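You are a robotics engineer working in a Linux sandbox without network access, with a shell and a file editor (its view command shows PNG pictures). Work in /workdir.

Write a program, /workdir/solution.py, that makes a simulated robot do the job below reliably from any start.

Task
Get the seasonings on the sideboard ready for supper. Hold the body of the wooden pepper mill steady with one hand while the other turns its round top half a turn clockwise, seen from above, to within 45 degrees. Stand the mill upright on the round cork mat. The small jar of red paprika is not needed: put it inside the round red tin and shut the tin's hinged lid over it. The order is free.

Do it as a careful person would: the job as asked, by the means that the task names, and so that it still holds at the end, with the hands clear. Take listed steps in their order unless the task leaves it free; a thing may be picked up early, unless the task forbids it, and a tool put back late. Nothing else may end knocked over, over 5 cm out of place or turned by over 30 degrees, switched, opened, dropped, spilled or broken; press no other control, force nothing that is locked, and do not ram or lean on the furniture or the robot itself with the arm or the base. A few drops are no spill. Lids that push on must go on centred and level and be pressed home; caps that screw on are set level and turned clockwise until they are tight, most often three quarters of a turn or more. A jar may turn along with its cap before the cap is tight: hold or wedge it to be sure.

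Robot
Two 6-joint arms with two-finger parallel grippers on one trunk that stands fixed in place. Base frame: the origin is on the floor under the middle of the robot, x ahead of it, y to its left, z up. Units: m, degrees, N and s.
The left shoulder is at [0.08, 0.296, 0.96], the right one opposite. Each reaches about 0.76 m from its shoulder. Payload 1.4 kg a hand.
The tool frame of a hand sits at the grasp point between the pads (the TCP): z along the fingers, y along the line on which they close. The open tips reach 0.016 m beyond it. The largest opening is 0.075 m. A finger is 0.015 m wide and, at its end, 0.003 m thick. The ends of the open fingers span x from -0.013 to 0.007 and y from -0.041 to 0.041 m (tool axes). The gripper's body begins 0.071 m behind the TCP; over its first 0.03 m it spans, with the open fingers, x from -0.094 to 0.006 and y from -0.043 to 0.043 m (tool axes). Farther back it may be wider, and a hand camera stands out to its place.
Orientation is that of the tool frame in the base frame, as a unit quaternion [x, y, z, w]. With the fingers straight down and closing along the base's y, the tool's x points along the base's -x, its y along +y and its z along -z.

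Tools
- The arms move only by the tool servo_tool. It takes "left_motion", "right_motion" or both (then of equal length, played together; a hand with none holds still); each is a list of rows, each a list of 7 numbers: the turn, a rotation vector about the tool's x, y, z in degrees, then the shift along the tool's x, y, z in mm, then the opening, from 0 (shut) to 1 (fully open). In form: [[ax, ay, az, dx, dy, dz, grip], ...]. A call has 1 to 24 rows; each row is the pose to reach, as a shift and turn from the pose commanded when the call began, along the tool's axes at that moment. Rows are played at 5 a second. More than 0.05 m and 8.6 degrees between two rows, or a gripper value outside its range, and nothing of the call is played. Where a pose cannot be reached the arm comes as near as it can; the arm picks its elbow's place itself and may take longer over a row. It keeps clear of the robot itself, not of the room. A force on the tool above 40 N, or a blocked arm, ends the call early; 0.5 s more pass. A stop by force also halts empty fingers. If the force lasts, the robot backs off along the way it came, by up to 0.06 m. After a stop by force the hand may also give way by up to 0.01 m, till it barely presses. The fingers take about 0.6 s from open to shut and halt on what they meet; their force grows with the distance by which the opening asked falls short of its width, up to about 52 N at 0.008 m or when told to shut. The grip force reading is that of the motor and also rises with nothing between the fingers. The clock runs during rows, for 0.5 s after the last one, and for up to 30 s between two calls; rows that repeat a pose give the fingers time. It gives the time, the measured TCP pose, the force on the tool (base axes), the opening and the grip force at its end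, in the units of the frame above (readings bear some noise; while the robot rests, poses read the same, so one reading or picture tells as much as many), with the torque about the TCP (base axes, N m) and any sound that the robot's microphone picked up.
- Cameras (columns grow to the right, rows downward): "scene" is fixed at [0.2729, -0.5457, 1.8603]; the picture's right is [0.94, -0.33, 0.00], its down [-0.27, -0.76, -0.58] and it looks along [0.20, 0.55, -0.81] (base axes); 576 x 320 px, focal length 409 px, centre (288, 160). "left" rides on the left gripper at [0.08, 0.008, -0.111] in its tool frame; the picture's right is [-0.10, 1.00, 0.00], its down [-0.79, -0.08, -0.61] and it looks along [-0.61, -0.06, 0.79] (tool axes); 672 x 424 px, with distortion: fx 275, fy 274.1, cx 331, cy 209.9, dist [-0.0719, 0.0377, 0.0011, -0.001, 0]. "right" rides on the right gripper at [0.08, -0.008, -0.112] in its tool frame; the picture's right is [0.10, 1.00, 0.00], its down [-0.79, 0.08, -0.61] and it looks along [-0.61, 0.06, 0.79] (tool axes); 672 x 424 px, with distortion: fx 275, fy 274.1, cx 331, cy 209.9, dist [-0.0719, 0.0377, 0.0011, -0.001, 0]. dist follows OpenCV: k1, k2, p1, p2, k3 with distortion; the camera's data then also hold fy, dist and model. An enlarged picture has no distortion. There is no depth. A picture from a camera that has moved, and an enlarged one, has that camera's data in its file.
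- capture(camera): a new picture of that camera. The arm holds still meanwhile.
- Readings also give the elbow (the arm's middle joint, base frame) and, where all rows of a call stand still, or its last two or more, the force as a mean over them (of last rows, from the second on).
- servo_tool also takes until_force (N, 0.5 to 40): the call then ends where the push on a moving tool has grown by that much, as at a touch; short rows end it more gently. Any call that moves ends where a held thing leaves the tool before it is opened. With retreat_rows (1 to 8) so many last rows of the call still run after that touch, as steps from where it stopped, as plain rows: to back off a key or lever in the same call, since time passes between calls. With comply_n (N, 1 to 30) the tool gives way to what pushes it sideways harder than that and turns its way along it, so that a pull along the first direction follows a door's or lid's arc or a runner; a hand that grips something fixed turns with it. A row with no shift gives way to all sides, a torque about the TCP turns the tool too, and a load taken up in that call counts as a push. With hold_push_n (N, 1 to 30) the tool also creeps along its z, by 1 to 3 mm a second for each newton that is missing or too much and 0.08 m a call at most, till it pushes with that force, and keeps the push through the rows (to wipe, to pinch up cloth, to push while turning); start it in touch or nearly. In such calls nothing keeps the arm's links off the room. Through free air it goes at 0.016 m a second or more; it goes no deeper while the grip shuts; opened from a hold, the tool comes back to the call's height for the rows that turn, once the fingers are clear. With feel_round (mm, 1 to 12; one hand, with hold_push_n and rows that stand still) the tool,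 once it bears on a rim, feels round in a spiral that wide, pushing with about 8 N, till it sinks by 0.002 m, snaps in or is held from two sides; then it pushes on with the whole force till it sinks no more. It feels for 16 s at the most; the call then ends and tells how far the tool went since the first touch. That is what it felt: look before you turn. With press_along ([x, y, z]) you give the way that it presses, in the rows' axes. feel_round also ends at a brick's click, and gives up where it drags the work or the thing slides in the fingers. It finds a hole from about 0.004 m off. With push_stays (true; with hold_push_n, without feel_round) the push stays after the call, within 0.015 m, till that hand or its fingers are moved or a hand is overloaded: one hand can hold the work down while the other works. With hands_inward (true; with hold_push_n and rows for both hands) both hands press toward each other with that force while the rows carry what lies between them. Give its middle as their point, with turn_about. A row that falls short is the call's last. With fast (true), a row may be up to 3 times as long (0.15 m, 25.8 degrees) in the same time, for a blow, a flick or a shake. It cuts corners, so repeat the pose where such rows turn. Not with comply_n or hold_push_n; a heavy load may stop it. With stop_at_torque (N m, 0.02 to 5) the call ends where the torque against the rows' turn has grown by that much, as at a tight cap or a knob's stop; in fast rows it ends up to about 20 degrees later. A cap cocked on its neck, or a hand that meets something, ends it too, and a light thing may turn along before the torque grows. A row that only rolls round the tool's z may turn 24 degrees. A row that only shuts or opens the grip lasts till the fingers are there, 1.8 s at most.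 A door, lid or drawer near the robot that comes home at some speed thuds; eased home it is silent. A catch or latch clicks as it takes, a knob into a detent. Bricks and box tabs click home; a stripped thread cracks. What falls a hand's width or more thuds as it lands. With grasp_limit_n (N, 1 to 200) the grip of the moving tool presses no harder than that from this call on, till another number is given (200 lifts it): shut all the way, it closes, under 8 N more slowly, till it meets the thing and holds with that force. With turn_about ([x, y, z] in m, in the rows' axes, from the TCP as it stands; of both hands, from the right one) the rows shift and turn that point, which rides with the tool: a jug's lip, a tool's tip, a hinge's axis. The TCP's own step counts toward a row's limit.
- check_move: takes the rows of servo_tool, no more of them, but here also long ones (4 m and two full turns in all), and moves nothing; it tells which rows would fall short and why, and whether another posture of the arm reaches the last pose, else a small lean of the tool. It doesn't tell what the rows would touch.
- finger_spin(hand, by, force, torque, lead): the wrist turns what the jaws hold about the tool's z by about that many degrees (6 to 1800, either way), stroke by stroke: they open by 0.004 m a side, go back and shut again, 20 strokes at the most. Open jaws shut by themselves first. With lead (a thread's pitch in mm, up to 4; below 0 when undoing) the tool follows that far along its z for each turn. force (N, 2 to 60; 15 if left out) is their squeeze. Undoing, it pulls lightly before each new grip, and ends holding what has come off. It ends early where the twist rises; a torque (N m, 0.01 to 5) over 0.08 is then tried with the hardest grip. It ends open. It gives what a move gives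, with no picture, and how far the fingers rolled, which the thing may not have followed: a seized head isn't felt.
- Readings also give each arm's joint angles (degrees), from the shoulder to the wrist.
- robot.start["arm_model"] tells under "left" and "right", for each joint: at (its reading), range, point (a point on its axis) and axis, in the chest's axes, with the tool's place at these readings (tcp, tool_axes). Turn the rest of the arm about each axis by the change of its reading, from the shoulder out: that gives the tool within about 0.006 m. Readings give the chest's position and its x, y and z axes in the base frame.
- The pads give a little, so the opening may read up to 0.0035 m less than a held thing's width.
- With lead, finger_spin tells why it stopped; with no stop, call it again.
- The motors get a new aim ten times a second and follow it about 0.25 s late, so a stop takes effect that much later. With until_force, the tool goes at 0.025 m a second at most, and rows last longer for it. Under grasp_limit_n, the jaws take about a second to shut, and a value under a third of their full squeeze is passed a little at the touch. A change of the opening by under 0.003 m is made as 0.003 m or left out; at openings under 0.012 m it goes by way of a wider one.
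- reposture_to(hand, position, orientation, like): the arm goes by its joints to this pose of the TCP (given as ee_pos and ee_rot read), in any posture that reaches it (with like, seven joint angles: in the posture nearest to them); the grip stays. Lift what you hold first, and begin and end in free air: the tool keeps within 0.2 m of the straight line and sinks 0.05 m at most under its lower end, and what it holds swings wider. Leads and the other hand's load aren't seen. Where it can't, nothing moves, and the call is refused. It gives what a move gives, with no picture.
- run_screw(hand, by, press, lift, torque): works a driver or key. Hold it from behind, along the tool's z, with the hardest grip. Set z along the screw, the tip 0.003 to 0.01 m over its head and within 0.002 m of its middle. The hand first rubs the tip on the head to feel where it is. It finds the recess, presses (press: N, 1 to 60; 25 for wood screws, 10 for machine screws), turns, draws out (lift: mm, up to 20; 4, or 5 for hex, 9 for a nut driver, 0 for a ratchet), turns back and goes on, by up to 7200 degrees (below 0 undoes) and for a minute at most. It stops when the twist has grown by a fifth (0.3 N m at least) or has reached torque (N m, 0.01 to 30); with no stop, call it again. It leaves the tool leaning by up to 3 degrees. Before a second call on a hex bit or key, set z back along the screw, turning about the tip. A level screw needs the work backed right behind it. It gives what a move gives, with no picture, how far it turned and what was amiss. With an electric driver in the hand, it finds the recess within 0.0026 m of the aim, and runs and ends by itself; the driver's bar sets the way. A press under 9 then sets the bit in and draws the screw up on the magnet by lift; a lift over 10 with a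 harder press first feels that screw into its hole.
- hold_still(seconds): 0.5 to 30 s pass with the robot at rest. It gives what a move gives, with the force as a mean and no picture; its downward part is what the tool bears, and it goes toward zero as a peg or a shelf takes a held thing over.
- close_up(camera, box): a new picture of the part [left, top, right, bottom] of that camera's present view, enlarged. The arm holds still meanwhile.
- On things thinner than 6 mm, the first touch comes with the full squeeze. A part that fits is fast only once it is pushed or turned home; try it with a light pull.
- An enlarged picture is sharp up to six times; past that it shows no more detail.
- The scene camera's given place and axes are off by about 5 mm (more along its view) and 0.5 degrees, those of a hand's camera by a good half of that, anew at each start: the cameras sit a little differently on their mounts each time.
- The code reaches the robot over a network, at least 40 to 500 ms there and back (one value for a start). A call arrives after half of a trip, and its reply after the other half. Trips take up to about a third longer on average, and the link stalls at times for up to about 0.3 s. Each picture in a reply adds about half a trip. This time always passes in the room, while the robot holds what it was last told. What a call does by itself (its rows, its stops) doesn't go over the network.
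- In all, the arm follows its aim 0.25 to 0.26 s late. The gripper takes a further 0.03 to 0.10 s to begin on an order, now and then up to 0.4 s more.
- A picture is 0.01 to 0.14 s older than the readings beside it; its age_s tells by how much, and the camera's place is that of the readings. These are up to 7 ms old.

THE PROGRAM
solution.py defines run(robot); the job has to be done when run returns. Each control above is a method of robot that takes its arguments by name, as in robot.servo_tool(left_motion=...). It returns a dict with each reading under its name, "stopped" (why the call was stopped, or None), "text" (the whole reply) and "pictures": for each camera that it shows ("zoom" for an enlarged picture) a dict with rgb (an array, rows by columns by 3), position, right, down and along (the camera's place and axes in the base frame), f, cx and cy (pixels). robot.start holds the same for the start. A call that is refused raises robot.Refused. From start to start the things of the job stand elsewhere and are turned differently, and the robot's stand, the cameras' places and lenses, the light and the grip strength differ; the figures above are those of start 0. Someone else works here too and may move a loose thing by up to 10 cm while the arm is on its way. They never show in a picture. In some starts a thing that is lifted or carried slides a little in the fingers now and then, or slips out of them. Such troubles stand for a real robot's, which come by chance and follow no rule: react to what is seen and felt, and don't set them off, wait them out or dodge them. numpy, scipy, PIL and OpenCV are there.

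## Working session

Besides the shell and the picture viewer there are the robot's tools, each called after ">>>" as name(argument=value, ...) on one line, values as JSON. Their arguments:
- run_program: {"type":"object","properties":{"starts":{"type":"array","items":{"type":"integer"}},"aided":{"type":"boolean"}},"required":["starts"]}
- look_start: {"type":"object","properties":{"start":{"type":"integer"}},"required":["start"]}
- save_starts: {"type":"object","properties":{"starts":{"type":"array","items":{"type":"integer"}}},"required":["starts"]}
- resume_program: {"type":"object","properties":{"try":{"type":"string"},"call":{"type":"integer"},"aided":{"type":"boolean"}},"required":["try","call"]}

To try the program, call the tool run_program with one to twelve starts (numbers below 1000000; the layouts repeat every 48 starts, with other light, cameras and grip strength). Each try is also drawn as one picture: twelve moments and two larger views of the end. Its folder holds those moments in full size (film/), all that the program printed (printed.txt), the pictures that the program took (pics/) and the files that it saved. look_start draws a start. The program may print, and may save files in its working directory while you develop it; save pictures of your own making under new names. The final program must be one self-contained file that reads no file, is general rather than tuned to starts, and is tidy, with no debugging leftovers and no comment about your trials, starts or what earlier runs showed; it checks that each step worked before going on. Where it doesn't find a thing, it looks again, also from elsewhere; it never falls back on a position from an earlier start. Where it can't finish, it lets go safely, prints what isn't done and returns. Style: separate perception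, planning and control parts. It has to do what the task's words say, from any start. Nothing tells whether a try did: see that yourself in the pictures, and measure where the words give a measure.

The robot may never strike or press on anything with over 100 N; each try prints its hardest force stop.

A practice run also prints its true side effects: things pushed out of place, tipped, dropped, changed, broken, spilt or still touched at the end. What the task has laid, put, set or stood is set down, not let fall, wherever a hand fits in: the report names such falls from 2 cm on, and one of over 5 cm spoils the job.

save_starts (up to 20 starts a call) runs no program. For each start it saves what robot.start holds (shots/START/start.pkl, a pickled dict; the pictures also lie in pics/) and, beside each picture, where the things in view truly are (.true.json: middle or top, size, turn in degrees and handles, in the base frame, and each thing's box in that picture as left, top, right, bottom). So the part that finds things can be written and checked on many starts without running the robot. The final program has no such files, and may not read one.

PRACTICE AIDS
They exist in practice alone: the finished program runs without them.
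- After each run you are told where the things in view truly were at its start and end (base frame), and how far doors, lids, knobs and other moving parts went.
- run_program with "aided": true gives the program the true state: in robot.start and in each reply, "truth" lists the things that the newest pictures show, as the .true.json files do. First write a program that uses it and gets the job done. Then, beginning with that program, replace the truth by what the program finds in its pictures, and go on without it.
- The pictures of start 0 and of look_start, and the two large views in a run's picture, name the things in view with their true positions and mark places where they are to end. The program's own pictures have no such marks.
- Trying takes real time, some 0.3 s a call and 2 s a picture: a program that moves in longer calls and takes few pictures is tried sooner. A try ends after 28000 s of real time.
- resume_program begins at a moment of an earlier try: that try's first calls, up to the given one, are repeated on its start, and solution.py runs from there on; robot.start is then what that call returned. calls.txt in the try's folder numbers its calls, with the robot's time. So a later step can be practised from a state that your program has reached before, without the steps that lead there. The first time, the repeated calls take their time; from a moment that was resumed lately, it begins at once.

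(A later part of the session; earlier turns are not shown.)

```bash
cd /workdir; cat src/20_planning.py
```

```text
# ======================================================================================
# Planning
# ======================================================================================

ROOMY = 0.02  # a margin beyond which more room is worth nothing
GOOD = 0.008  # a margin with which no other way is looked for
TIGHT = 0.002  # a margin that will just do
DECOR_DEPTH = 0.19  # behind this depth the sideboard carries its decorations, and the hands keep out
HOLD_HEIGHT = 0.019  # where the mill's body is held
STANCE_SCALE = np.array([1, 1, 1, 0.15, 0.15, 0.08])  # about how far the hand moves with each of a stance's numbers
STANDOFF = 0.07  # where a hand halts before a thing, and where it withdraws to
LIFT = np.array([0, 0, 0.01, 0, 0, 0])  # how far a thing is carried above what it stands on
STROKE = 30 * DEG
SHORT = 0.005  # how far short of the mill's axis the hands stay that hold and turn it
TIN_OPENING, HEAD_OPENING = 0.058, 0.066


def _section_distance(radial, height, inner, outer, low, high):
    """Signed distance to a ring of rectangular section."""
    across, along = np.maximum(inner - radial, radial - outer), np.maximum(low - height, height - high)
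    return np.hypot(np.maximum(across, 0), np.maximum(along, 0)) + np.minimum(np.maximum(across, along), 0)


def lid_distance(lid, points):
    local = apply(inverse(lid), points)
    disc = _section_distance(np.hypot(local[..., 0], local[..., 1]), local[..., 2], -1, RADIUS["lid"], 0, 0.010)
    return np.minimum(disc, np.linalg.norm(local - KNOB, axis=-1) - 0.012)


def ball_distance(points, balls):
    centres, radii = balls
    return np.concatenate([(cdist(part, centres) - radii).min(1) for part in np.array_split(points, len(points) // 999 + 1)])


@dataclass
class World:
    """What a hand has to keep clear of."""

    edge: Edge
    things: dict  # name: pose of the middle of its foot
    lid_angle: float
    back: float = DECOR_DEPTH
    other_arm: tuple = None

    def without(self, *names):
        return replace(self, things={name: frame for name, frame in self.things.items() if name not in names})

    def with_thing(self, name, frame):
        return replace(self, things={**self.things, name: frame})

    def reaching(self, point):
        """The same world with the back boundary moved far enough to grasp at this point."""
        return replace(self, back=max(self.back, self.edge.depth(point) + 0.045))

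    def differs(self, other):
        """Whether one of these things is elsewhere in the other world."""
        return any(np.linalg.norm((frame - other.things[name])[:3, 3]) > 0.008 for name, frame in self.things.items())

    def support(self, points):
        """Height of what a thing would stand on at these places."""
        height = np.full(np.shape(points)[:-1], TOP)
        for name, rise in (("mat", HEIGHT["mat"]), ("tin", TIN_FLOOR)):
            if name in self.things:
                over = np.linalg.norm(points[..., :2] - self.things[name][:2, 3], axis=-1) < RADIUS[name]
                height = np.where(over, TOP + rise, height)
        return height

    def distance(self, points, floors=True):
        """Distance to the nearest obstacle; without floors, what a thing may be stood on doesn't count."""
        depth = self.edge.depth(points)
        nearest = self.back - depth
        if floors:
            nearest = np.minimum(nearest, _section_distance(depth, points[..., 2], 0, 9, 0, TOP))
        for name, frame in self.things.items():
            if name == "lid":
                nearest = np.minimum(nearest, lid_distance(frame, points))
            elif floors or name != "mat":
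                local = apply(inverse(frame), points)
                inner = RADIUS["tin"] - TIN_WALL if name == "tin" else -1
                nearest = np.minimum(nearest, _section_distance(np.hypot(local[..., 0], local[..., 1]), local[..., 2],
                                                                inner, RADIUS[name], 0, HEIGHT[name]))
        if self.other_arm is not None:
            centres, radii = self.other_arm
            close = np.all((points > centres.min(0) - 0.1) & (points < centres.max(0) + 0.1), -1)
            nearest[close] = np.minimum(nearest[close], ball_distance(points[close], self.other_arm))
        return nearest


def skin(name):
    """Points on the surface of a small thing, in its own frame."""
    ring = RADIUS[name] * heading(np.arange(8) * np.pi / 4)
    return np.concatenate([ring + level * HEIGHT[name] * UP for level in (0, 0.25, 0.5, 0.75, 1)])


def margins(world, arm, stances, opening):
    """For each stance, the lesser of the arm's clearance and its slack."""
    joints, slack = arm.solve(tool_pose(stances))
    margin, near = slack + 0.003, slack > -0.01
    centres, radii = arm.balls(joints[near], np.broadcast_to(opening, near.shape)[near])
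    margin[near] = np.minimum(margin[near], (world.distance(centres) - radii).min(-1))
    return margin


def load_margins(world, name, frames, floors=False):
    """Clearance of a carried thing at these poses."""
    return world.without(name).distance(apply(frames, skin(name)), floors).min(-1)


def worth(*parts):
    """Score of several margins: mostly the least of them, a little their mean."""
    parts = np.minimum(np.stack(np.broadcast_arrays(*parts)), ROOMY)
    return 0.8 * parts.min(0) + 0.2 * parts.mean(0), parts.min(0)


def between(stances, count):
    """count evenly spread stances on each leg of a chain of stances, with its ends."""
    share = np.arange(1, count + 1)[:, None] / count
    legs = stances[..., :-1, None, :] + np.diff(stances, axis=-2)[..., None, :] * share
    return np.concatenate([stances[..., :1, :], legs.reshape(stances.shape[:-2] + (-1, 6))], -2)


def stances_at(point, azimuth, dip, roll=0.0):
    azimuth, dip, roll = np.broadcast_arrays(azimuth, dip, roll)
    return np.concatenate([np.broadcast_to(point, azimuth.shape + (3,)), np.stack([azimuth, dip, roll], -1)], -1)


def approach(grasp, rise=0.015):
    """The chain from the halt before a thing to the grasp."""
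    halt = grasp.copy()
    halt[..., :3] += rise * UP - STANDOFF * heading(grasp[..., 3])
    return np.stack([halt, grasp], -2)


def backed_off(stance, way):
    """The stance drawn back along the fingers."""
    out = stance.copy()
    out[..., :3] -= way * tool_pose(stance)[..., :3, 2]
    return out


@dataclass
class Plan:
    arm: Arm
    margin: float
    chains: dict  # name of a move: its stances
    choice: np.ndarray = None  # the parameters that they come from


# ---- Carrying ------------------------------------------------------------------------

@dataclass
class Goal:
    """Where a thing is to stand: within spread of a point or of another thing's middle, the nearer the better."""

    target: object
    spread: float = 0.0
    pull: float = 0.3  # margin that is worth giving up for each metre nearer to it
    fall: float = 0.0  # how far above the floor it is let go, where the hand does not fit in any deeper

    @property
    def thing(self):
        return self.target if isinstance(self.target, str) else None

    @property
    def in_tin(self):
        return self.thing == "tin"

    def point(self, world):
        return world.things[self.thing][:3, 3] if self.thing else self.target


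def _put_box(goal):
    """Bounds of: the spot's x and y, azimuth, the thing's lean, and the way in (x, y, azimuth, dip)."""
    way = np.array([0.03, 0.03, 0.4, 0.6]) * goal.in_tin
    high = np.r_[goal.spread, goal.spread, 85 * DEG, 10 * DEG, way]
    return -high, high


def _resting(name, grip, angles, spot, height):
    """Stances with these angles that put the thing's middle over a spot and its lowest point at a height."""
    points = apply(tool_pose(np.c_[np.zeros((len(angles), 3)), angles]) @ grip, skin(name))
    return np.c_[spot[:, :2] - points.mean(1)[:, :2], height - points[..., 2].min(1), angles]


def _put_chain(world, name, grip, goal, rows):
    """Stances from above the goal down to where the thing, held as grip tells, stands."""
    axis = grip[..., :3, 2] @ LEVEL_TOOL.T
    dip, roll = -np.arctan2(axis[..., 0], np.hypot(axis[..., 1], axis[..., 2])), np.arctan2(axis[..., 1], axis[..., 2])
    angles = np.stack(np.broadcast_arrays(rows[:, 2], dip + rows[:, 3], roll), -1)
    spot = goal.point(world)[:2] + rows[:, :2]
    down = _resting(name, grip, angles, spot, world.support(spot) + goal.fall)
    if not goal.in_tin:
        return np.stack([down + LIFT, down], 1)
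    above = _resting(name, grip, angles + np.c_[rows[:, 6:], np.zeros(len(rows))], spot + rows[:, 4:6],
                     TOP + HEIGHT["tin"] + 0.018)
    free = down + np.outer(rows[:, 7], [0, 0, 0, 0, 0.3, 0]) + [0, 0, 0.03, 0, 0, 0]
    return np.stack([above, free, down], 1)


def _judge_put(world, arm, name, grip, goal, rows):
    chain = _put_chain(world, name, grip, goal, rows)
    path = between(chain, 3 if goal.in_tin else 1)
    frames = tool_pose(path) @ grip[..., None, :, :]
    parts = [load_margins(world, name, frames).min(1)]
    if goal.in_tin:
        parts.append(margins(world.without(name), arm, path, TIN_OPENING).min(1))
    else:
        leaving = between(approach(chain[:, -1]), 2)
        parts.append(margins(world.without(name), arm, np.concatenate([path[:, :1], leaving], 1), WIDEST).min(1))
        parts.append(world.edge.depth(frames[:, -1, :3, 3]) - RADIUS[name])
    cost = goal.pull * np.linalg.norm(rows[:, :2], axis=1) + 0.02 * abs(rows[:, 3]) + 0.002 * abs(rows[:, 6:]).sum(1)
    return parts, cost, chain


def raised(stance, by=1.0):
    """The stance that lifts a thing clear; a little back as well, so that it takes no more reach."""
    return stance + by * (LIFT - np.insert(0.003 * heading(stance[..., 3]), [3] * 3, 0, -1))


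def plan_carry(world, arm, name, goal):
    """Chooses a grasp with which the thing can be both picked up and stood at the goal.

    A far thing may be taken higher up and by the fingers' tips, as the flatter hand then reaches farther.
    """
    frame = world.things[name]
    world = world.reaching(frame[:3, 3]).reaching(goal.point(world))
    way = frame[:2, 3] - arm.base[:2]
    facing = np.arctan2(way[1], way[0])
    reach = max(np.linalg.norm(way), np.linalg.norm((goal.point(world) - arm.base)[:2]) + 0.11 * goal.in_tin)
    usual, highest = GRIP_HEIGHTS[name]
    far, shortest = ramp(reach, 0.67, 0.72), 0.013 * ramp(reach, 0.70, 0.76)

    def grasps(rows):
        azimuth, dip, higher, short = rows[:, :4].T
        points = frame[:3, 3] + (usual + higher[:, None]) * UP - short[:, None] * heading(azimuth)
        return stances_at(points, azimuth, dip)

    def judge(rows):
        grasp = grasps(rows)
        path = np.concatenate([between(approach(grasp), 3), raised(grasp, 2)[:, None]], 1)
        parts, cost, _ = _judge_put(world, arm, name, inverse(tool_pose(grasp)) @ frame, goal, rows[:, 5:])
        score, margin = worth(margins(world.without(name), arm, path, WIDEST - rows[:, 4:5]).min(1), *parts)
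        cost += 0.002 * abs(rows[:, 0] - facing) + 0.001 * abs(rows[:, 0] - rows[:, 7]) + rows[:, 2:5] @ [0.1, 0.2, 0.25]
        return score - cost, margin

    low, high = _put_box(goal)
    low = np.r_[facing - 70 * DEG, (20 - 15 * far) * DEG, 0, 0, 0, low]
    high = np.r_[facing + 70 * DEG, 55 * DEG, far * (highest - usual), shortest, WIDEST - GRIP_WIDTH[name] - 0.016, high]
    straight = np.r_[facing, (30 - 20 * far) * DEG, high[2:4], 0, 0, 0, facing, np.zeros(5)]
    best, margin = search(judge, low, high, rounds=20, seeds=[straight], enough=GOOD)
    grasp = grasps(best[None])[0]
    put = _put_chain(world, name, inverse(tool_pose(grasp)) @ frame, goal, best[None, 5:])[0]
    return Plan(arm, margin, {"pick": approach(grasp), "opening": WIDEST - best[4], "put": put}, best[5:])


def plan_put(world, arm, name, grip, goal, earlier=None):
    """Chooses how to stand a thing, held as grip tells, at the goal; if it can, much as an earlier plan did."""
    world = world.reaching(goal.point(world))

    def judge(rows):
        parts, cost, chain = _judge_put(world, arm, name, grip, goal, rows)
        score, margin = worth(*parts)
        if earlier is not None:
            cost = cost + 0.03 * np.linalg.norm((chain[:, 0] - earlier.chains["put"][0]) * STANCE_SCALE, axis=1)
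        return score - cost, margin

    seeds = [] if earlier is None else [earlier.choice]
    best, margin = search(judge, *_put_box(goal), first=300, seeds=seeds, enough=GOOD / 2 if seeds else GOOD)
    return Plan(arm, margin, {"put": _put_chain(world, name, grip, goal, best[None])[0]}, best)


def free_spots(world, name, point, near=False):
    """A few spots at which a thing might be put down: near a point, or else roomy ones on its way there."""
    along, depth = np.meshgrid(np.arange(-0.3, 0.31, 0.01), np.arange(0.06, 0.145, 0.02))
    spots = world.edge.points(along.ravel(), depth.ravel())
    room = np.min([world.without(name).distance(spots + height * UP, floors=False) for height in (0.03, 0.14)], 0)
    for other, gap in (("mat", 0.03), ("tin", 0.0)):
        if other in world.things:
            room = np.minimum(room, np.linalg.norm(spots - world.things[other][:3, 3], axis=1) - RADIUS[other] + gap)
    merit = np.minimum(room, 0.16) - 0.2 * abs(along.ravel()) - (0.6 if near else 0.1) * np.linalg.norm(spots - point, axis=1)
    merit -= room < RADIUS[name] + 0.04
    found = []
    for _ in range(4):
        found.append(spots[merit.argmax()])
        merit[np.linalg.norm(spots - found[-1], axis=1) < 0.05] = -np.inf
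    return found


# ---- Turning the mill's top ----------------------------------------------------------

def swung(stance, angle):
    """The turning hand's stance after a swing round the mill's axis."""
    out = stance + [0, 0, 0, angle, 0, 0]
    out[..., :3] += SHORT * (heading(stance[..., 3]) - heading(out[..., 3]))
    return out


def turning_chains(foot, angles):
    """The holding and the turning hand's moves for the angles: holder's azimuth and dip, turner's azimuth and dip."""
    hold = stances_at(foot + HOLD_HEIGHT * UP - SHORT * heading(angles[..., 0]), angles[..., 0], angles[..., 1])
    height = MILL_NECK + 0.016 * np.sin(angles[..., 3:4]) + 0.007 * np.cos(angles[..., 3:4])  # the tips stay above it
    middle = stances_at(foot + height * UP - SHORT * heading(angles[..., 2]), angles[..., 2], angles[..., 3])
    begin, end = swung(middle, STROKE / 2), swung(middle, -STROKE / 2)
    return {"hold": approach(hold, 0.005), "reach": np.stack([backed_off(begin, 0.06), begin], -2),
            "stroke": np.stack([begin, end], -2)}


def plan_turning(world, holder, turner, in_place):
    """Chooses the two grasps and, unless the mill is to stay in place, the spot for them.

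    The holder has to come in nearly level, or its fingers would cover the mill's top as well. Its camera then
    hangs lower than the sideboard's top, so the spot lies near the front edge.
    """
    now = world.things["mill"][:3, 3]
    bare = replace(world.without("mill"), other_arm=None)

    def feet(rows):
        if in_place:
            return np.tile(now, (len(rows), 1))
        return world.edge.points(rows[:, 5], rows[:, 4])

    def judge(rows):
        foot = feet(rows)
        chains = turning_chains(foot, rows)
        swing = np.concatenate([between(chains["stroke"], 2), chains["reach"][:, :1]], 1)
        held, sizes = holder.balls(holder.solve(tool_pose(chains["hold"][:, 1]))[0], 2 * RADIUS["mill"])
        centres, radii = turner.balls(turner.solve(tool_pose(swing))[0], HEAD_OPENING)
        apart = [(ball_distance(moving.reshape(-1, 3), (still, sizes)).reshape(-1, len(radii)) - radii).min()
                 for moving, still in zip(centres, held)]
        parts = [margins(bare, holder, between(chains["hold"], 2), WIDEST).min(1) + 0.004,
                 margins(bare, turner, swing, HEAD_OPENING).min(1), np.array(apart) - 0.004]
        if not in_place:
            parts.append(bare.distance(apply(pose(foot + 0.047 * UP), skin("mill")[:8])).min(1) - 0.01)
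        if not in_place and "mat" in world.things:
            parts.append(np.linalg.norm((foot - world.things["mat"][:3, 3])[:, :2], axis=1) - RADIUS["mat"] - 0.04)
        score, margin = worth(*parts)
        return score - 0.004 * abs(rows[:, 1]) - 0.001 * rows[:, 3] + 0.05 * rows[:, 4] - 0.005 * np.linalg.norm(
            foot - now, axis=1), margin

    (hold_low, hold_high), (turn_low, turn_high) = (np.sort(-arm.side * np.array(span) * DEG)
                                                    for arm, span in ((holder, (0, 70)), (turner, (10, 100))))
    best, margin = search(judge, [hold_low, 0, turn_low, 5 * DEG, 0.045, -0.2],
                          [hold_high, 15 * DEG, turn_high, 75 * DEG, 0.09, 0.2], rounds=20, brood=80, enough=GOOD)
    return Plan(holder, margin, {"foot": feet(best[None])[0], "angles": best[:4]})


# ---- Shutting the lid ----------------------------------------------------------------

def _lid_moves(world, rows, side):
    """Stances and openings that keep the lid's edge between the jaws while it swings down."""
    (place, inset, behind, azimuth, dip, last_azimuth, last_dip, wide, narrow, last) = rows.T[:, :, None]
    share = np.linspace(0, 1, 8)
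    angles = world.lid_angle + (last - world.lid_angle) * share
    lids = lid_frame(world.things["tin"], angles)
    local = (RADIUS["lid"] - inset)[..., None] * heading(place) + (0.004 + behind * (1 - share))[..., None] * UP
    points = np.einsum("nkij,nkj->nki", lids[..., :3, :3], local) + lids[..., :3, 3]
    azimuth, dip = azimuth + (last_azimuth - azimuth) * share, dip + (last_dip - dip) * share
    normal = np.einsum("nkji,nkj->nki", spin(2, azimuth) @ spin(1, dip), side * lids[..., :3, 2])
    stances = stances_at(points, azimuth, dip, np.unwrap(np.arctan2(normal[..., 2], normal[..., 1])))
    return stances, wide + (narrow - wide) * share, angles


def plan_lid(world, arm):
    """Chooses how the open jaws go astride the lid's edge, to push it over and then to let it down.

    The lid falls shut by itself from about 65 degrees, so the lower the jaws can go with it, the more softly.
    """
    world = world.reaching(world.things["lid"][:3, 3])
    bare, fingers = world.without("lid"), 2 * len(arm.FINGER)

    def judge(rows, side):
        stances, openings, angles = _lid_moves(world, rows, side)
        path = np.concatenate([stances, backed_off(stances[:, -1:], 0.05)], 1)
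        room = margins(bare, arm, path, np.c_[openings, openings[:, -1]]).min(1)
        entry = between(np.stack([backed_off(stances[:, 0], 0.06), stances[:, 0]], 1), 3)
        entering = margins(world, arm, entry, openings[:, :1]).min(1)
        lids = lid_frame(world.things["tin"], angles)
        centres, radii = arm.balls(arm.solve(tool_pose(stances))[0], openings)
        gaps = lid_distance(lids, centres) - radii
        tips = np.stack([np.full_like(openings, 0.002), side * openings / 2, np.full_like(openings, 0.016)], -1)
        outer, inner = (apply(inverse(lids) @ tool_pose(stances), (tips * [1, sign, 1])[:, :, None])[:, :, 0]
                        for sign in (1, -1))
        pushes = np.where(angles > 50 * DEG, RADIUS["lid"] - np.hypot(outer[..., 0], outer[..., 1]), 1).min(1)
        bears = np.where(angles < 85 * DEG, RADIUS["lid"] - np.hypot(inner[..., 0], inner[..., 1]), 1).min(1)
        astride = np.minimum(outer[..., 2] - 0.006, -inner[..., 2]).min(1)
        score, margin = worth(room + 0.004, entering + 0.002, gaps[..., :fingers].min((1, 2)) + 0.010,
                              gaps[..., fingers:].min((1, 2)) - 0.005, pushes - 0.005, astride + 0.01)
        lever = (HINGE[0] - outer[:, 0, 0]) - 0.07
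        return (score + 0.2 * np.minimum(bears, 0.015) - 0.012 * rows[:, 9] - 0.03 * rows[:, 7:9].sum(1)
                + 0.1 * np.minimum(lever, 0.02)), margin

    low = [90 * DEG, 0.0, -0.025, -80 * DEG, -10 * DEG, -80 * DEG, -10 * DEG, 0.04, 0.032, 8 * DEG]
    high = [270 * DEG, 0.045, 0.025, 80 * DEG, 60 * DEG, 80 * DEG, 60 * DEG, WIDEST, 0.06, 42 * DEG]
    found = [(side, *search(lambda rows: judge(rows, side), low, high, rounds=20, brood=80, enough=GOOD))
             for side in (1, -1)]
    side, best, margin = max(found, key=lambda each: judge(each[1][None], each[0])[0][0])
    stances, openings, angles = (part[0] for part in _lid_moves(world, best[None], side))
    return Plan(arm, margin, {"enter": np.stack([backed_off(stances[0], 0.06), stances[0]]), "swing": stances,
                              "openings": openings, "angles": angles,
                              "leave": np.stack([stances[-1], backed_off(stances[-1], 0.05)])})


# ---- Getting there -------------------------------------------------------------------

def plan_path(world, arm, start, end, opening, load=None):
    """A chain of stances from start to end round all obstacles; a load (name, grip) is kept low."""
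    count = int(np.clip(np.linalg.norm((end - start) * STANCE_SCALE) / 0.04 + 3, 4, 10))

    def chains(rows):
        detours = np.pad(rows.reshape(len(rows), -1, 6), ((0, 0), (1, 1), (0, 0)))
        return np.linspace(start, end, detours.shape[1]) + detours

    def room_along(path):
        room = margins(world, arm, path, opening)
        if load is None:
            return room, 0.0
        frames = tool_pose(path) @ load[1]
        feet = frames[..., :3, 3]
        room = np.minimum.reduce([room, load_margins(world, load[0], frames),
                                  load_margins(world, load[0], frames, floors=True) + 0.012])
        exposure = (feet[..., 2] - TOP + 2 * np.maximum(0.04 - world.edge.depth(feet), 0) + 0.2 * (1 - frames[..., 2, 2]))
        return room, exposure.mean(-1)

    ends = room_along(np.stack([start, end]))[0]

    def judge(rows):
        path = between(chains(rows), count)
        room, exposure = room_along(path)
        steps = np.linalg.norm(np.diff(path, axis=1) * STANCE_SCALE, axis=-1)
        gone = np.c_[np.zeros(len(rows)), steps.cumsum(1)]
        wanted = np.minimum(np.minimum(ends[0] + 0.3 * gone, ends[1] + 0.3 * (gone[:, -1:] - gone)), 1.5 * ROOMY)
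        lack = np.maximum(wanted - room, 0)
        score = -lack.max(1) - lack.mean(1) - 0.02 * gone[:, -1] - 0.1 * exposure - 0.1 * steps.max(1)
        return score, (room - np.minimum(wanted - 2 * TIGHT, 0)).min(1)

    straight = np.zeros((1, 12))
    if judge(straight)[1][0] >= min(*ends, 1.5 * ROOMY) - 1e-4 and load is None:
        return Plan(arm, max(min(ends), TIGHT), {"path": np.stack([start, end])})
    plans = []
    for vias, brood, rounds in ((2, 40, 16), (2, 120, 22), (3, 160, 26)):
        bound = np.tile([0.2, 0.15, 0.15, 0.6, 0.6, 0.6 * (load is None)], vias)
        seeds = [0 * bound, np.random.default_rng(1).uniform(-bound, bound, (2 * brood, len(bound))) / 3]
        best, margin = search(judge, -bound, bound, first=2 * brood, rounds=rounds, brood=brood, seeds=seeds)
        plans.append(Plan(arm, margin, {"path": chains(best[None])[0]}))
        if margin > max(min(*ends, 3 * TIGHT) - 0.001, TIGHT):
            break
    return max(plans, key=lambda plan: plan.margin)


def legs(world, name, grip, chain):
    """A loaded hand's path, cut so that a load which slides down on one leg cannot shove anything far."""
    path = between(chain, 20)
    feet = (tool_pose(path) @ grip)[:, :3, 3]
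    gaps = [np.linalg.norm((feet[1:] - frame[:3, 3])[:, :2], axis=1) - RADIUS[other] - RADIUS[name]
            for other, frame in world.without(name, "lid").things.items()]
    allowed = np.clip(np.min([np.ones(len(feet) - 1), *gaps], 0) + 0.03, 0.03, 0.12)
    count = np.cumsum(np.linalg.norm(np.diff(feet, axis=0) * [1, 1, 0.4], axis=1) / allowed)
    cuts = np.searchsorted(count, np.linspace(0, count[-1], int(count[-1]) + 2)[1:-1])
    return [leg for leg in np.split(path[1:], cuts) if len(leg)]


def plan_peek(world, arm):
    """A stance from which the hand's camera looks past the lid into the tin, as steeply as may be."""
    target = world.things["tin"][:3, 3] + 0.07 * UP

    def stances(rows):
        azimuth, slope, distance = rows.T
        sight = (spin(2, azimuth) @ spin(1, slope))[..., 0]
        axes = tool_pose(stances_at(np.zeros(3), azimuth, slope + 15 * DEG))[..., :3, :3]
        return stances_at(target - distance[:, None] * sight - axes @ arm.CAMERA, azimuth, slope + 15 * DEG), sight

    def judge(rows):
        stance, sight = stances(rows)
        line = target - sight[:, None] * np.linspace(0.03, 0.25, 12)[:, None]
        score, margin = worth(margins(world, arm, stance, WIDEST) - 0.01, lid_distance(world.things["lid"], line).min(1) - 0.015)
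        return score + 0.02 * rows[:, 1], margin

    best, margin = search(judge, [-85 * DEG, 20 * DEG, 0.17], [85 * DEG, 60 * DEG, 0.35], first=200, rounds=10, brood=60)
    return Plan(arm, margin, {"peek": stances(best[None])[0]})


def plan_lookout(world, arm, along, target):
    """A stance in front of the sideboard, near this place along it, from which the hand's camera sees the target."""
    point = world.edge.points(along, -0.11) + 0.15 * UP
    wanted = np.r_[point, np.arctan2(*(target - point)[1::-1]) * 0.7, 40 * DEG, 0.0]
    span = np.array([0.12, 0.1, 0.08, 0.4, 0.2, 0.0])

    def judge(rows):
        room = margins(world, arm, wanted + rows * span, WIDEST)
        return np.minimum(room, 2 * ROOMY) - 0.005 * (rows ** 2).sum(1), room

    return wanted + span * search(judge, -np.ones(6), np.ones(6), first=100, rounds=8, brood=40, seeds=[np.zeros(6)])[0]
```

```bash
cd /workdir; cat src/30_control.py; sed -n 1,230p src/40_task.py
```

```text
# ======================================================================================
# Control
# ======================================================================================

BRISK, STEADY, GENTLE = 0.03, 0.02, 0.012  # the tool's shift from row to row
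ROW_TURN = 4.5 * DEG  # the most that the tool, or any joint, turns from row to row


class Trouble(Exception):
    """A step has not gone as planned."""


class Hand:
    """Moves one hand to where it is truly meant to be, by what the belief knows of the arm's errors."""

    def __init__(self, robot, arm, belief):
        self.robot, self.arm, self.belief, self.side = robot, arm, belief, arm.name
        self.aim = belief.tools[self.side]  # the pose last commanded
        self.opening = WIDEST  # the opening last commanded
        self.way_out = None  # opening and stances by which it gets clear of what it is near
        self.trim = np.zeros(6)  # by how much the commands must lead for the soft joints to get there
        self.sag = np.zeros(6)  # the part of that which is due to the load last lifted

    @property
    def stance(self):
        return stance_of(self.belief.tool(self.side))

    @property
    def width(self):
        return self.belief.openings[self.side]

    def _commands(self, stances):
        tools = tool_pose(stances)
        read = inverse(self.belief.error(self.side, self.arm.solve(tools)[0] - self.arm.offsets)) @ tools
        return pose(read[..., :3, 3] + self.trim[:3], turn(self.trim[3:]) @ read[..., :3, :3])

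    def _lag(self):
        read = self.belief.tools[self.side]
        return np.r_[self.aim[:3, 3] - read[:3, 3], turn_vector(self.aim[:3, :3] @ read[:3, :3].T)]

    def _play(self, poses, openings):
        for first in range(0, len(poses), 24):
            batch, grips = poses[first:first + 24], openings[first:first + 24]
            steps = inverse(self.aim) @ batch
            rows = np.c_[turn_vector(steps[:, :3, :3]) / DEG, steps[:, :3, 3] * 1000, np.clip(grips / WIDEST, 0, 1)]
            reply = self.robot.servo_tool(**{self.side + "_motion": rows.tolist()})
            self.belief.note(reply)
            self.aim, self.opening = batch[-1], grips[-1]
            if reply["stopped"] or any("out of reach" in key for key in reply):
                self.aim = self.belief.tools[self.side]
            if reply["stopped"]:
                raise Trouble(f"the {self.side} hand was stopped: {reply['stopped']}")

    def follow(self, chain, pace=GENTLE, openings=None):
        """Goes through these stances, with these openings or the present one."""
        chain = np.array(chain, ndmin=2)
        openings = np.r_[self.opening, np.broadcast_to(self.opening if openings is None else openings, len(chain))]
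        chain = np.r_[[self.stance], chain]
        marks = np.linspace(0, len(chain) - 1, 100 * (len(chain) - 1) + 1)
        poses = self._commands(np.column_stack([np.interp(marks, np.arange(len(chain)), column) for column in chain.T]))
        poses = nudge(np.outer(np.maximum(1 - marks, 0), twist(self.aim @ inverse(poses[0])))) @ poses
        steps = twist(inverse(poses[:-1]) @ poses[1:])
        swings = np.c_[np.linalg.norm(steps[:, 3:], axis=1), abs(np.diff(self.arm.solve(poses)[0], axis=0))]
        time = np.r_[0, np.cumsum(np.maximum(np.linalg.norm(steps[:, :3], axis=1) / pace, swings.max(1) / ROW_TURN) + 1e-6)]
        rows = np.searchsorted(time, np.linspace(0, time[-1], int(time[-1]) + 2)[1:] - 1e-9)
        self._play(poses[rows], np.interp(marks[rows], np.arange(len(chain)), openings))

    def settle(self, stance, within=0.002):
        """Corrects the hand's place in free air until it rests at this stance."""
        for share in (0.9, 0.8, 0.7, 0.7):
            miss = twist(inverse(tool_pose(stance)) @ self.belief.tool(self.side))
            if np.linalg.norm(miss[:3]) < within and np.linalg.norm(miss[3:]) < 2 * DEG:
                return
            self.trim = self.trim + share * (self._lag() - self.trim)
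            self.follow(stance)

    def lift(self):
        """Raises a load just clear of what it stands on. About half of the lead this takes is the joints' friction."""
        start, self.trim = self.stance, np.zeros(6)
        self.follow(raised(start, 2))
        self.settle(raised(start), 0.006)
        self.sag = self._lag() / 2

    def lower(self, chain, to_floor):
        """Lowers a load along a chain of stances: to its end, or until the load stands, as is expected there."""
        self.trim = self.sag * (not to_floor)
        self.follow(chain)
        for beyond in (0.003, 0.007, 0.011) if to_floor else ():
            before = self.stance[2]
            self.follow(chain[-1] - [0, 0, beyond, 0, 0, 0])
            if before - self.stance[2] < 0.0015 and self.stance[2] < chain[-1, 2] + 0.004:
                return

    def grip(self, opening):
        self._play(np.array([self.aim] * 2), np.full(2, opening))

    def back_out(self):
        """Opens the jaws and leaves what the hand is near, by the way it has been given."""
        if self.way_out is not None:
            (opening, chain), self.way_out = self.way_out, None
            if opening > self.opening:
                self.grip(opening)
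            self.follow(chain)
            self.trim = np.zeros(6)


# ======================================================================================
# The job
# ======================================================================================

LOOKOUT, PARKING = 0.13, 0.33  # how far aside of the middle a hand looks over the sideboard, and waits
WIDTHS = {"mill": (0.034, 0.060), "head": (0.036, 0.056), "jar": (0.032, 0.047)}  # of jaws shut on these
SHOULDER_WIDTH = 0.0498  # jaws that stay wider than this have caught the mill's body along with its top


@dataclass
class Leeway:
    """What an attempt at a step puts up with."""

    first: float  # the margin that it asks before it begins
    later: float  # the margin that it asks once it is under way
    fall: float = 0.0  # how far the jar may fall in the tin


LEEWAYS = [Leeway(GOOD, TIGHT), Leeway(TIGHT, TIGHT), Leeway(TIGHT, 0.0, 0.012), Leeway(0.0, -0.001, 0.012),
           Leeway(0.0, -0.002, 0.035), Leeway(-0.003, -0.004, 0.035)]


class Job:
    def __init__(self, robot):
        arms = {side: Arm(side, robot.start) for side in ("left", "right")}
        self.belief = Belief(arms, robot.start)
        self.sight = Sight(robot, self.belief)
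        self.hands = {side: Hand(robot, arm, self.belief) for side, arm in arms.items()}
        self.mishaps = (Trouble, robot.Refused)
        self.failures = Counter()  # step: how often it has failed
        self.leeway = LEEWAYS[0]
        self.jar_left_in_tin = False
        self.stowed = False  # whether that has been checked
        self.turned = 0.0  # how far the mill's top has been turned

    # ---- Getting about and looking ---------------------------------------------------

    def other(self, hand):
        return self.hands["left" if hand.side == "right" else "right"]

    def world(self):
        return World(self.sight.edge, self.belief.frames(), self.belief.lid_angle)

    def clear_way(self, hand, stance):
        """A path on which a hand, with what it holds, gets to a stance."""
        centres, radii = zip(*self.belief.bulk(self.other(hand).side))
        world = replace(self.world(), other_arm=(np.concatenate(centres), np.concatenate(radii)))
        load = self.belief.load(hand.side)
        world = world.reaching(hand.stance[:3]).reaching(stance[:3]).without(*(load or ())[:1])
        plan = plan_path(world, hand.arm, hand.stance, stance, hand.width, load)
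        if plan.margin < min(self.leeway.later, 0):
            raise Trouble(f"the {hand.side} hand has no clear way")
        return plan.chains["path"]

    def travel(self, hand, stance):
        path = self.clear_way(hand, stance)
        hand.trim = np.zeros(6)
        hand.follow(path[1:], BRISK)

    def stand_by(self, hand, aside=PARKING, target=None):
        """Takes an empty hand in front of the sideboard, from where its camera sees the things."""
        edge, side = self.sight.edge, hand.arm.side
        target = edge.points(side * max(aside - 0.23, 0), 0.1) if target is None else target
        stance = plan_lookout(self.world(), hand.arm, side * aside, target)
        if np.linalg.norm((stance - hand.stance) * STANCE_SCALE) > 0.025:
            self.travel(hand, stance)

    def unknown(self):
        return [name for name in THINGS if name not in self.belief.anchors]

    def survey(self):
        """Finds the things and the sideboard's edge, and learns how far each hand is off."""
        self.sight.interpret(self.sight.scene, THINGS)
        self.sight.weigh_edge()
        for hand in self.hands.values():
            hand.follow(hand.stance - [0.06, 0, 0, 0, 0, 0], STEADY)
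        for hand in self.hands.values():
            for aside in (LOOKOUT, PARKING):
                self.stand_by(hand, aside)
                self.sight.look(hand.side, *self.unknown())
                self.sight.weigh_edge()

    def views(self, name, first=None):
        """Looks for a thing from more and more places, and yields what each picture shows."""
        hands = sorted(self.hands.values(), key=lambda hand: hand is not first)
        for hand in hands:
            yield self.sight.look(hand.side, name)
        if name in self.belief.frames():
            yield self.sight.look_closely(self.belief.place(name), name)
        yield self.sight.look("scene", name)
        for hand in hands[::-1]:
            if hand.way_out is None and self.belief.load(hand.side) is None:
                for aside in (LOOKOUT, -0.02, 0.45, PARKING):
                    try:
                        self.stand_by(hand, aside, self.belief.place(name) if name in self.belief.frames() else None)
                    except Trouble:
                        continue
                    yield self.sight.look(hand.side, name)
                yield self.sight.look("scene", name)

    def finds(self, name, first=None):
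        return any(name in seen for seen in self.views(name, first))

    def locate(self, name, first=None):
        if not self.finds(name, first):
            raise Trouble(f"the {name} is not to be seen")
        return self.belief.place(name)

    def close_in(self, hand, name, chain, opening):
        """Brings the open jaws round a thing along a chain of stances, which is corrected by sight on the way."""
        planned = self.belief.place(name)

        def corrected(limit):
            shift = self.locate(name, hand) - planned
            if np.linalg.norm(shift) > limit:
                raise Trouble(f"the {name} is not where it was")
            return chain + np.r_[shift, 0, 0, 0]

        if abs(hand.opening - opening) > 0.002:
            hand.grip(opening)
        self.travel(hand, chain[0])
        hand.way_out = opening, chain[:1]
        near = corrected(0.012)
        hand.follow(near[0] + (near[1] - near[0]) * 0.4)
        near = corrected(0.012)
        hand.follow(near[1])
        hand.settle(near[1])
        return near

    def clasp(self, hand, part):
        hand.grip(0.0)
        self.check_width(hand, part)

    @staticmethod
    def holds(hand, part):
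        return WIDTHS[part][0] < hand.width < WIDTHS[part][1]

    def check_width(self, hand, part):
        if not self.holds(hand, part):
            raise Trouble(f"the {hand.side} hand does not hold the {part}")

    # ---- Carrying --------------------------------------------------------------------

    def carry_plan(self, world, name, goal):
        """The better hand's plan for carrying a thing to the goal."""
        plans, ends = [], np.array([world.things[name][:3, 3], goal.point(world)])
        for arm in sorted(self.belief.arms.values(), key=lambda arm: np.linalg.norm(ends - arm.base, axis=1).max()):
            if not plans or plans[0].margin < 1.5 * GOOD and np.linalg.norm(ends - arm.base, axis=1).max() < 0.78:
                plans.append(plan_carry(world, arm, name, goal))
        return max(plans, key=lambda plan: plan.margin)

    def route(self, name, goal):
        """The first leg's goal and plan: to the goal itself, or to a spot from where it is easier to reach."""
        world = self.world()
        best = goal, self.carry_plan(world, name, goal)
        margin = best[1].margin
        for spot in free_spots(world, name, goal.point(world)) if margin < GOOD else []:
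            second = self.carry_plan(world.with_thing(name, pose(spot)), name, goal)
            if second.margin > margin + 0.003:
                first = self.carry_plan(world, name, Goal(spot))
                if first.margin > margin + 0.003:
                    best, margin = (Goal(spot), first), min(first.margin, second.margin)
            if margin > 1.3 * GOOD:
                break
        if margin < self.leeway.first:
            raise Trouble(f"there is too little room to carry the {name}")
        self.leeway = replace(self.leeway, first=self.leeway.later)
        return best

    def carry(self, name, goal):
        """Takes a thing to the goal, and returns the hand that has put it there."""
        for each in (goal.thing, name):
            if each == name or each in self.unknown():
                self.locate(each)
        for _ in range(3):
            leg, plan = self.route(name, goal)
            hand = self.hands[plan.arm.name]
            self.stand_by(self.other(hand))
            self.close_in(hand, name, plan.chains["pick"], plan.chains["opening"])
            self.clasp(hand, name)
            self.belief.set_held(name, hand.side)
            hand.way_out = None
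            hand.lift()
            self.put(hand, leg, plan)
            if leg is goal:
                return hand
            self.locate(name, hand)
        raise Trouble(f"there is no way for the {name}")

    def check_load(self, hand):
        """Feels and looks whether a load is still held, and how. Tells which things were seen."""
        name = self.belief.load(hand.side)[0]
        self.check_width(hand, name)
        seen = self.sight.look(hand.side, name)
        if name not in seen:
            seen |= self.sight.look(self.other(hand).side, name)
        if name not in seen:
            seen |= self.sight.look_closely(self.belief.place(name), name)
        return seen

    def convey(self, hand, stance):
        """Takes a load towards a stance, leg by leg, for as long as it keeps its seat and the things their places."""
        world, (name, grip) = self.world(), self.belief.load(hand.side)
        *first_legs, last_leg = legs(world, name, grip, self.clear_way(hand, stance))
        hand.trim = hand.sag
        for leg in first_legs:
            hand.follow(leg, STEADY)
            self.check_load(hand)
            slide = np.linalg.norm((self.belief.load(hand.side)[1] - grip)[:3, 3])
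            if slide > 0.006 or world.without(name).differs(self.world()):
                return
        hand.follow(last_leg, STEADY)

    def put(self, hand, goal, plan=None):
        """Stands what a hand holds at the goal, and leaves it."""
        name = self.belief.load(hand.side)[0]
        for attempt in range(9):
            seen = self.check_load(hand)
            if goal.thing and goal.thing not in seen:
                self.locate(goal.thing, self.other(hand))
            plan = plan_put(self.world(), hand.arm, *self.belief.load(hand.side), goal, plan)
            if plan.margin < self.leeway.later:
                raise Trouble(f"there is no room to put the {name} down")
            chain = plan.chains["put"]
            if np.linalg.norm((chain[0] - hand.stance) * STANCE_SCALE) < 0.02 + 0.002 * attempt:
                break
            self.convey(hand, chain[0])
        else:
            raise Trouble(f"the {name} does not get to its place")
        hand.way_out = (TIN_OPENING, chain[-2::-1]) if goal.in_tin else (WIDEST, approach(chain[-1])[:1])
```

```bash
cd /workdir; sed -n 230,440p src/40_task.py; cat dev/hooks.py
```

```text
        hand.way_out = (TIN_OPENING, chain[-2::-1]) if goal.in_tin else (WIDEST, approach(chain[-1])[:1])
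        hand.lower(chain, to_floor=not goal.fall)
        self.check_width(hand, name)
        self.set_free(name)
        hand.back_out()

    def set_free(self, name):
        """Takes a thing that is no longer held to stand right below where it was."""
        foot = self.belief.place(name)
        foot[2] = self.world().support(foot)
        self.belief.set_resting(name, pose(foot), spreads([5, 5, 0.3], 0))
        if name == "jar" and np.linalg.norm((foot - self.belief.place("tin"))[:2]) < RADIUS["tin"]:
            del self.belief.anchors[name]
            self.jar_left_in_tin = True

    def let_go(self, hand):
        """Empties a hand after a mishap, and takes it out of the way."""
        load = self.belief.load(hand.side)
        if load and self.holds(hand, load[0]):
            if hand.way_out is not None:
                hand.follow(hand.way_out[1][-1:] if load[0] == "mill" else hand.way_out[1])
                hand.way_out = None
            here = self.belief.place(load[0])
            self.put(hand, Goal(free_spots(self.world(), load[0], here, near=True)[0], 0.01))
        elif load:
            self.set_free(load[0])
            hand.way_out = hand.way_out or (WIDEST, approach(hand.stance)[:1])
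        hand.back_out()
        self.stand_by(hand)

    # ---- The four steps --------------------------------------------------------------

    def tin_views(self, hand):
        """Looks into the tin from more and more places, and yields what each picture shows."""
        yield self.sight.look(hand.side, "tin")
        yield self.sight.look_closely(self.belief.place("tin"), "tin")
        for each in (hand, self.other(hand)):
            plan = plan_peek(self.world(), each.arm)
            if plan.margin > 0:
                self.stand_by(self.other(each))
                self.travel(each, plan.chains["peek"][0])
                yield self.sight.look(each.side, "tin")

    def jar_is_in_tin(self, hand):
        """It has been let go there, and it shows there or at least nowhere else."""
        return self.jar_left_in_tin and (
            any({"tin", "lid"} & seen and self.sight.matcher.wood_in_tin(self.belief) > 0.0002
                for seen in self.tin_views(hand)) or not self.finds("jar"))

    def stow_jar(self):
        goal = Goal("tin", 0.03, 0.05, self.leeway.fall)
        self.stowed = self.jar_is_in_tin(self.hands["right"]) or self.jar_is_in_tin(self.carry("jar", goal))
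        if not self.stowed:
            raise Trouble("the jar is not in the tin")

    def shut_lid(self):
        self.locate("lid", self.hands["right"])
        plans = []
        for arm in sorted(self.belief.arms.values(), key=lambda arm: np.linalg.norm(self.belief.place("lid") - arm.base)):
            if not plans or plans[0].margin < GOOD:
                plans.append(plan_lid(self.world(), arm))
        plan = max(plans, key=lambda each: each.margin)
        if plan.margin < self.leeway.first:
            raise Trouble("there is too little room to shut the lid")
        hand, chains, planned = self.hands[plan.arm.name], plan.chains, self.belief.place("lid")
        self.stand_by(self.other(hand))
        hand.grip(chains["openings"][0])
        self.travel(hand, chains["enter"][0])
        shift = np.r_[self.locate("lid", hand) - planned, 0, 0, 0]
        if np.linalg.norm(shift) > 0.012:
            raise Trouble("the lid is not where it was")
        hand.way_out = hand.opening, chains["enter"][:1] + shift
        hand.follow(chains["enter"] + shift)
        hand.settle(chains["enter"][1] + shift, 0.004)
        hand.way_out = None
        hand.follow(chains["swing"][1:] + shift, openings=chains["openings"][1:])
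        hand.follow(chains["leave"][1:] + shift)
        self.belief.set_lid(0.0, 3 * DEG)
        self.stand_by(hand)
        self.belief.set_lid(LID_OPEN, 2 * DEG)  # it counts as open until a picture shows it otherwise
        self.locate("lid", self.other(hand))
        if not self.lid_is_shut():
            raise Trouble("the lid is not shut")

    def turning_plan(self, in_place):
        world, arms = self.world(), list(self.belief.arms.values())
        plans = [plan_turning(world, holder, turner, in_place) for holder, turner in (arms, arms[::-1])]
        return max(plans, key=lambda plan: plan.margin - 0.02 * np.linalg.norm(plan.chains["foot"] - self.belief.place("mill")))

    def turn_top(self):
        self.locate("mill")
        plan = self.turning_plan(in_place=True)
        if plan.margin < GOOD:
            plan = self.turning_plan(in_place=False)
            if plan.margin >= self.leeway.first:
                self.locate("mill", self.carry("mill", Goal(plan.chains["foot"])))
                plan = self.turning_plan(in_place=True)
        if plan.margin < self.leeway.first:
            raise Trouble("there is too little room for both hands at the mill")
        holder = self.hands[plan.arm.name]
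        turner = self.other(holder)
        self.stand_by(turner)
        self.close_in(holder, "mill", turning_chains(self.belief.place("mill"), plan.chains["angles"])["hold"], WIDEST)
        self.clasp(holder, "mill")
        self.belief.loosen("mill", spreads([3, 3, 0], 0))
        reach = turning_chains(self.belief.place("mill"), plan.chains["angles"])["reach"]
        begin = self.close_in(turner, "mill", reach, HEAD_OPENING)[1]
        while not self.top_is_turned():
            self.stroke(holder, turner, begin)
        turner.back_out()
        self.stand_by(turner)
        holder.back_out()

    def stroke(self, holder, turner, begin):
        """Turns the mill's top on by one stroke, and takes the open jaws back for the next."""
        self.clasp(turner, "head")
        for _ in range(2):
            if turner.width > SHOULDER_WIDTH:
                turner.grip(HEAD_OPENING)
                begin[2] = turner.stance[2] + 0.005
                turner.settle(begin)
                self.clasp(turner, "head")
        before = [self.belief.tool(hand.side)[:3, :3] for hand in (holder, turner)]
        try:
            turner.follow(swung(begin, -min(STROKE, np.pi - self.turned)))
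        finally:
            turns = [turn_vector(self.belief.tool(hand.side)[:3, :3] @ axes.T)[2] for hand, axes in zip((holder, turner), before)]
            self.turned += turns[0] - turns[1]
        self.check_width(turner, "head")
        self.check_width(holder, "mill")
        if turns[0] - turns[1] < 3 * DEG:
            raise Trouble("the mill's top does not turn")
        turner.grip(HEAD_OPENING)
        turner.follow(begin)
        turner.settle(begin, 0.003)

    def stand_mill(self):
        self.locate("mill", self.carry("mill", Goal("mat", 0.02)))
        if not self.mill_is_on_mat():
            raise Trouble("the mill is not on the mat")

    # ---- The order of the steps ------------------------------------------------------

    def lid_is_shut(self):
        return self.belief.lid_angle < 5 * DEG

    def top_is_turned(self):
        return self.turned > np.pi - 10 * DEG

    def mill_is_on_mat(self):
        return not {"mill", "mat"} & set(self.unknown()) and not self.belief.holder("mill") and np.linalg.norm(
            (self.belief.place("mill") - self.belief.place("mat"))[:2]) < 0.045

    def open_steps(self):
        """What is not done yet, and whether it may come next."""
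        steps = {self.stow_jar: (self.stowed, True), self.shut_lid: (self.lid_is_shut(), self.stowed),
                 self.turn_top: (self.top_is_turned(), True),
                 self.stand_mill: (self.mill_is_on_mat(), self.top_is_turned() or self.failures[self.turn_top] >= len(LEEWAYS))}
        return {step: ready for step, (done, ready) in steps.items() if not done}

    def next_step(self):
        steps = [step for step, ready in self.open_steps().items() if ready and self.failures[step] < len(LEEWAYS)]
        return min(steps, key=lambda step: self.failures[step], default=None)

    def attempt(self, step):
        self.leeway = LEEWAYS[self.failures[step]]
        try:
            step()
        except self.mishaps as mishap:
            print(f"{step.__name__}: {mishap}")
            self.failures[step] += 1
            self.clear_hands()

    def clear_hands(self):
        for hand in sorted(self.hands.values(), key=lambda hand: (hand.way_out is None, -hand.stance[2])):
            for _ in range(3):
                try:
                    self.let_go(hand)
                    break
                except self.mishaps as mishap:
                    print(f"clearing the {hand.side} hand: {mishap}")

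    def review(self):
        """Takes the hands clear and looks everything over."""
        self.clear_hands()
        for side in self.hands:
            self.sight.look(side)


def run(robot):
    job = Job(robot)
    job.attempt(job.survey)
    for _ in range(3):
        while step := job.next_step():
            job.attempt(step)
        job.review()
        if not job.next_step():
            break
    undone = [step.__name__.replace("_", " ") for step in job.open_steps()]
    print("Not done: " + ", ".join(undone) if undone else "Done.")




# ---- dev hooks
import pickle as _pk, time as _tm, traceback as _tb
_f = None; _rec = []; _last = [None]
def _log(*a):
    with np.printoptions(precision=1, suppress=True, linewidth=250):
        print(*a, file=_f, flush=True)
def _st(s): return np.r_[s[:3]*1e3, s[3:]/DEG].round().astype(int).tolist()
def _wrap(owner, name, fn):
    get = owner.__getitem__ if isinstance(owner, dict) else lambda n: getattr(owner, n)
    old = get(name)
    def new(*a, **k):
        t = _tm.process_time()
        try: r = old(*a, **k)
        except Exception as e:
            fn(a, k, e, _tm.process_time() - t); raise
        fn(a, k, r, _tm.process_time() - t); return r
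    new.__name__ = name
    owner.__setitem__(name, new) if isinstance(owner, dict) else setattr(owner, name, new)
def _note(a, k, r, t): _last[0] = a[1]
def _played(a, k, r, t):
    h, o = a[0], _last[0]; lag = h._lag()
    extra = {k: v for k, v in o.items() if 'sound' in k or 'reach' in k or 'clear' in k or 'hear' in k}
    _log('  t%.0f' % o['clock'], h.side[0], len(a[1]), _st(h.stance), 'lag', lag[:3]*1e3, lag[3:]/DEG, 'w%.1f' % (h.width*1e3), 'F', np.array(o[h.side+'_ft_force']), o['stopped'] or '', extra or '')
    if o['stopped']: _log('   TEXT', o['text'][:300].replace('\n', ' | '))
def _seen(a, k, r, t):
    s = a[0]; b = s.belief; F = b.frames(); c = a[1].camera
    _log(' see', len(_rec) - 1, c, list(a[2]) or '', ' '.join('%s%s(%.0f,%.0f,%.0f)' % (n, '*' if not isinstance(r, Exception) and n in r else '', *(F[n][:3, 3]-[0, 0, TOP])*1e3) for n in F if n != 'lid'), 'lid%s%.0f' % ('*' if not isinstance(r, Exception) and 'lid' in r else '', b.lid_angle/DEG), '|', _q[0], 'sway', b.mean[b.slot[c+' sway']][:3]*1e3 if c != 'scene' else '', *['tilt %.0f' % (np.arccos(min(1,F[n][2, 2]))/DEG) for n in F if b.holder(n)])
    _q[0] = None
_q = [None]
def _fit(a, k, r, t):
    if _q[0] is None and not isinstance(r, Exception): _q[0] = 'chi%.0f ' % r.surprise + ' '.join('%s %.2f/%.1f' % (n, q, r.visible[n]) for n, q in r.quality.items())
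def _plan(name):
    def fn(a, k, r, t):
        if isinstance(r, Plan): _log(' ' + name, r.arm.name, 'margin %.1f' % (r.margin*1e3), '%.1fs' % t, {k: _st(v[-1]) if np.ndim(v) == 2 else (v*1e3 if k == 'foot' else v/DEG).round().tolist() for k, v in r.chains.items() if k in ('pick', 'put', 'foot', 'swing', 'peek') or k == 'angles' and len(v) == 4})
    return fn
_wrap(Belief, 'note', _note); _wrap(Hand, '_play', _played); _wrap(Sight, 'interpret', _seen); _wrap(Matcher, 'fit', _fit)
_wrap(Sight, 'weigh_edge', lambda a, k, r, t: _log(' edge %.0f %.1f' % (a[0].edge.front*1e3, a[0].edge.facing/DEG)))
for _n in ['plan_carry', 'plan_put', 'plan_turning', 'plan_lid', 'plan_path', 'plan_peek']: _wrap(globals(), _n, _plan(_n))
_wrap(Matcher, 'wood_in_tin', lambda a, k, r, t: _log(' wood %.0f' % (r*1e6)))
for _n in ['survey', 'clear_hands', 'stow_jar', 'shut_lid', 'turn_top', 'stand_mill']:
    _wrap(Job, _n, lambda a, k, r, t, n=_n: _log('==', n, repr(r), 'turned %.0f' % (a[0].turned/DEG), [(a[0].belief.mean[a[0].belief.slot[s+' joints']]/DEG).round(1) for s in ('left', 'right')]))
_oi = Sight.interpret
def _interp(self, picture, wanted):
    b = self.belief
    _rec.append((picture.camera, _raw[0], copy.deepcopy(b.__dict__ | {'arms': None, 'models': None}), list(wanted), self.edge and (self.edge.front, self.edge.facing)))
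    r = _oi(self, picture, wanted)
    im = picture.rgb.clip(0, 255).astype(np.uint8)[:, :, ::-1].copy(); cam = b.camera(picture)
    for n, (P, *_) in self.matcher.contours(b, b.mean, b.frames(), 2)[0].items():
        for p in picture.project(cam, P): cv2.circle(im, tuple(p.round().astype(int).tolist()), 1, (0, 255, 0) if n in r else (255, 0, 255), -1)
    cv2.imwrite('see%03d.jpg' % (len(_rec) - 1), im if picture.camera == 'scene' else im[::-1, ::-1])
    return r
Sight.interpret = _interp
_raw = [None]; _op = Picture.__init__
def _pinit(self, camera, data): _raw[0] = data; _op(self, camera, data)
Picture.__init__ = _pinit
_run = run
def run(robot):
    global _f
    _f = open('log.txt', 'w')
    try: _run(robot)
    except Exception: _log(_tb.format_exc()); print(_tb.format_exc()[-600:])
    finally:
        for e in _rec: e[1]['rgb'] = cv2.imencode('.png', e[1]['rgb'])[1] if e[1] is not robot.start['pictures']['scene'] else e[1]['rgb']
        _pk.dump((robot.start, _rec), open('rec.pkl', 'wb'))
```

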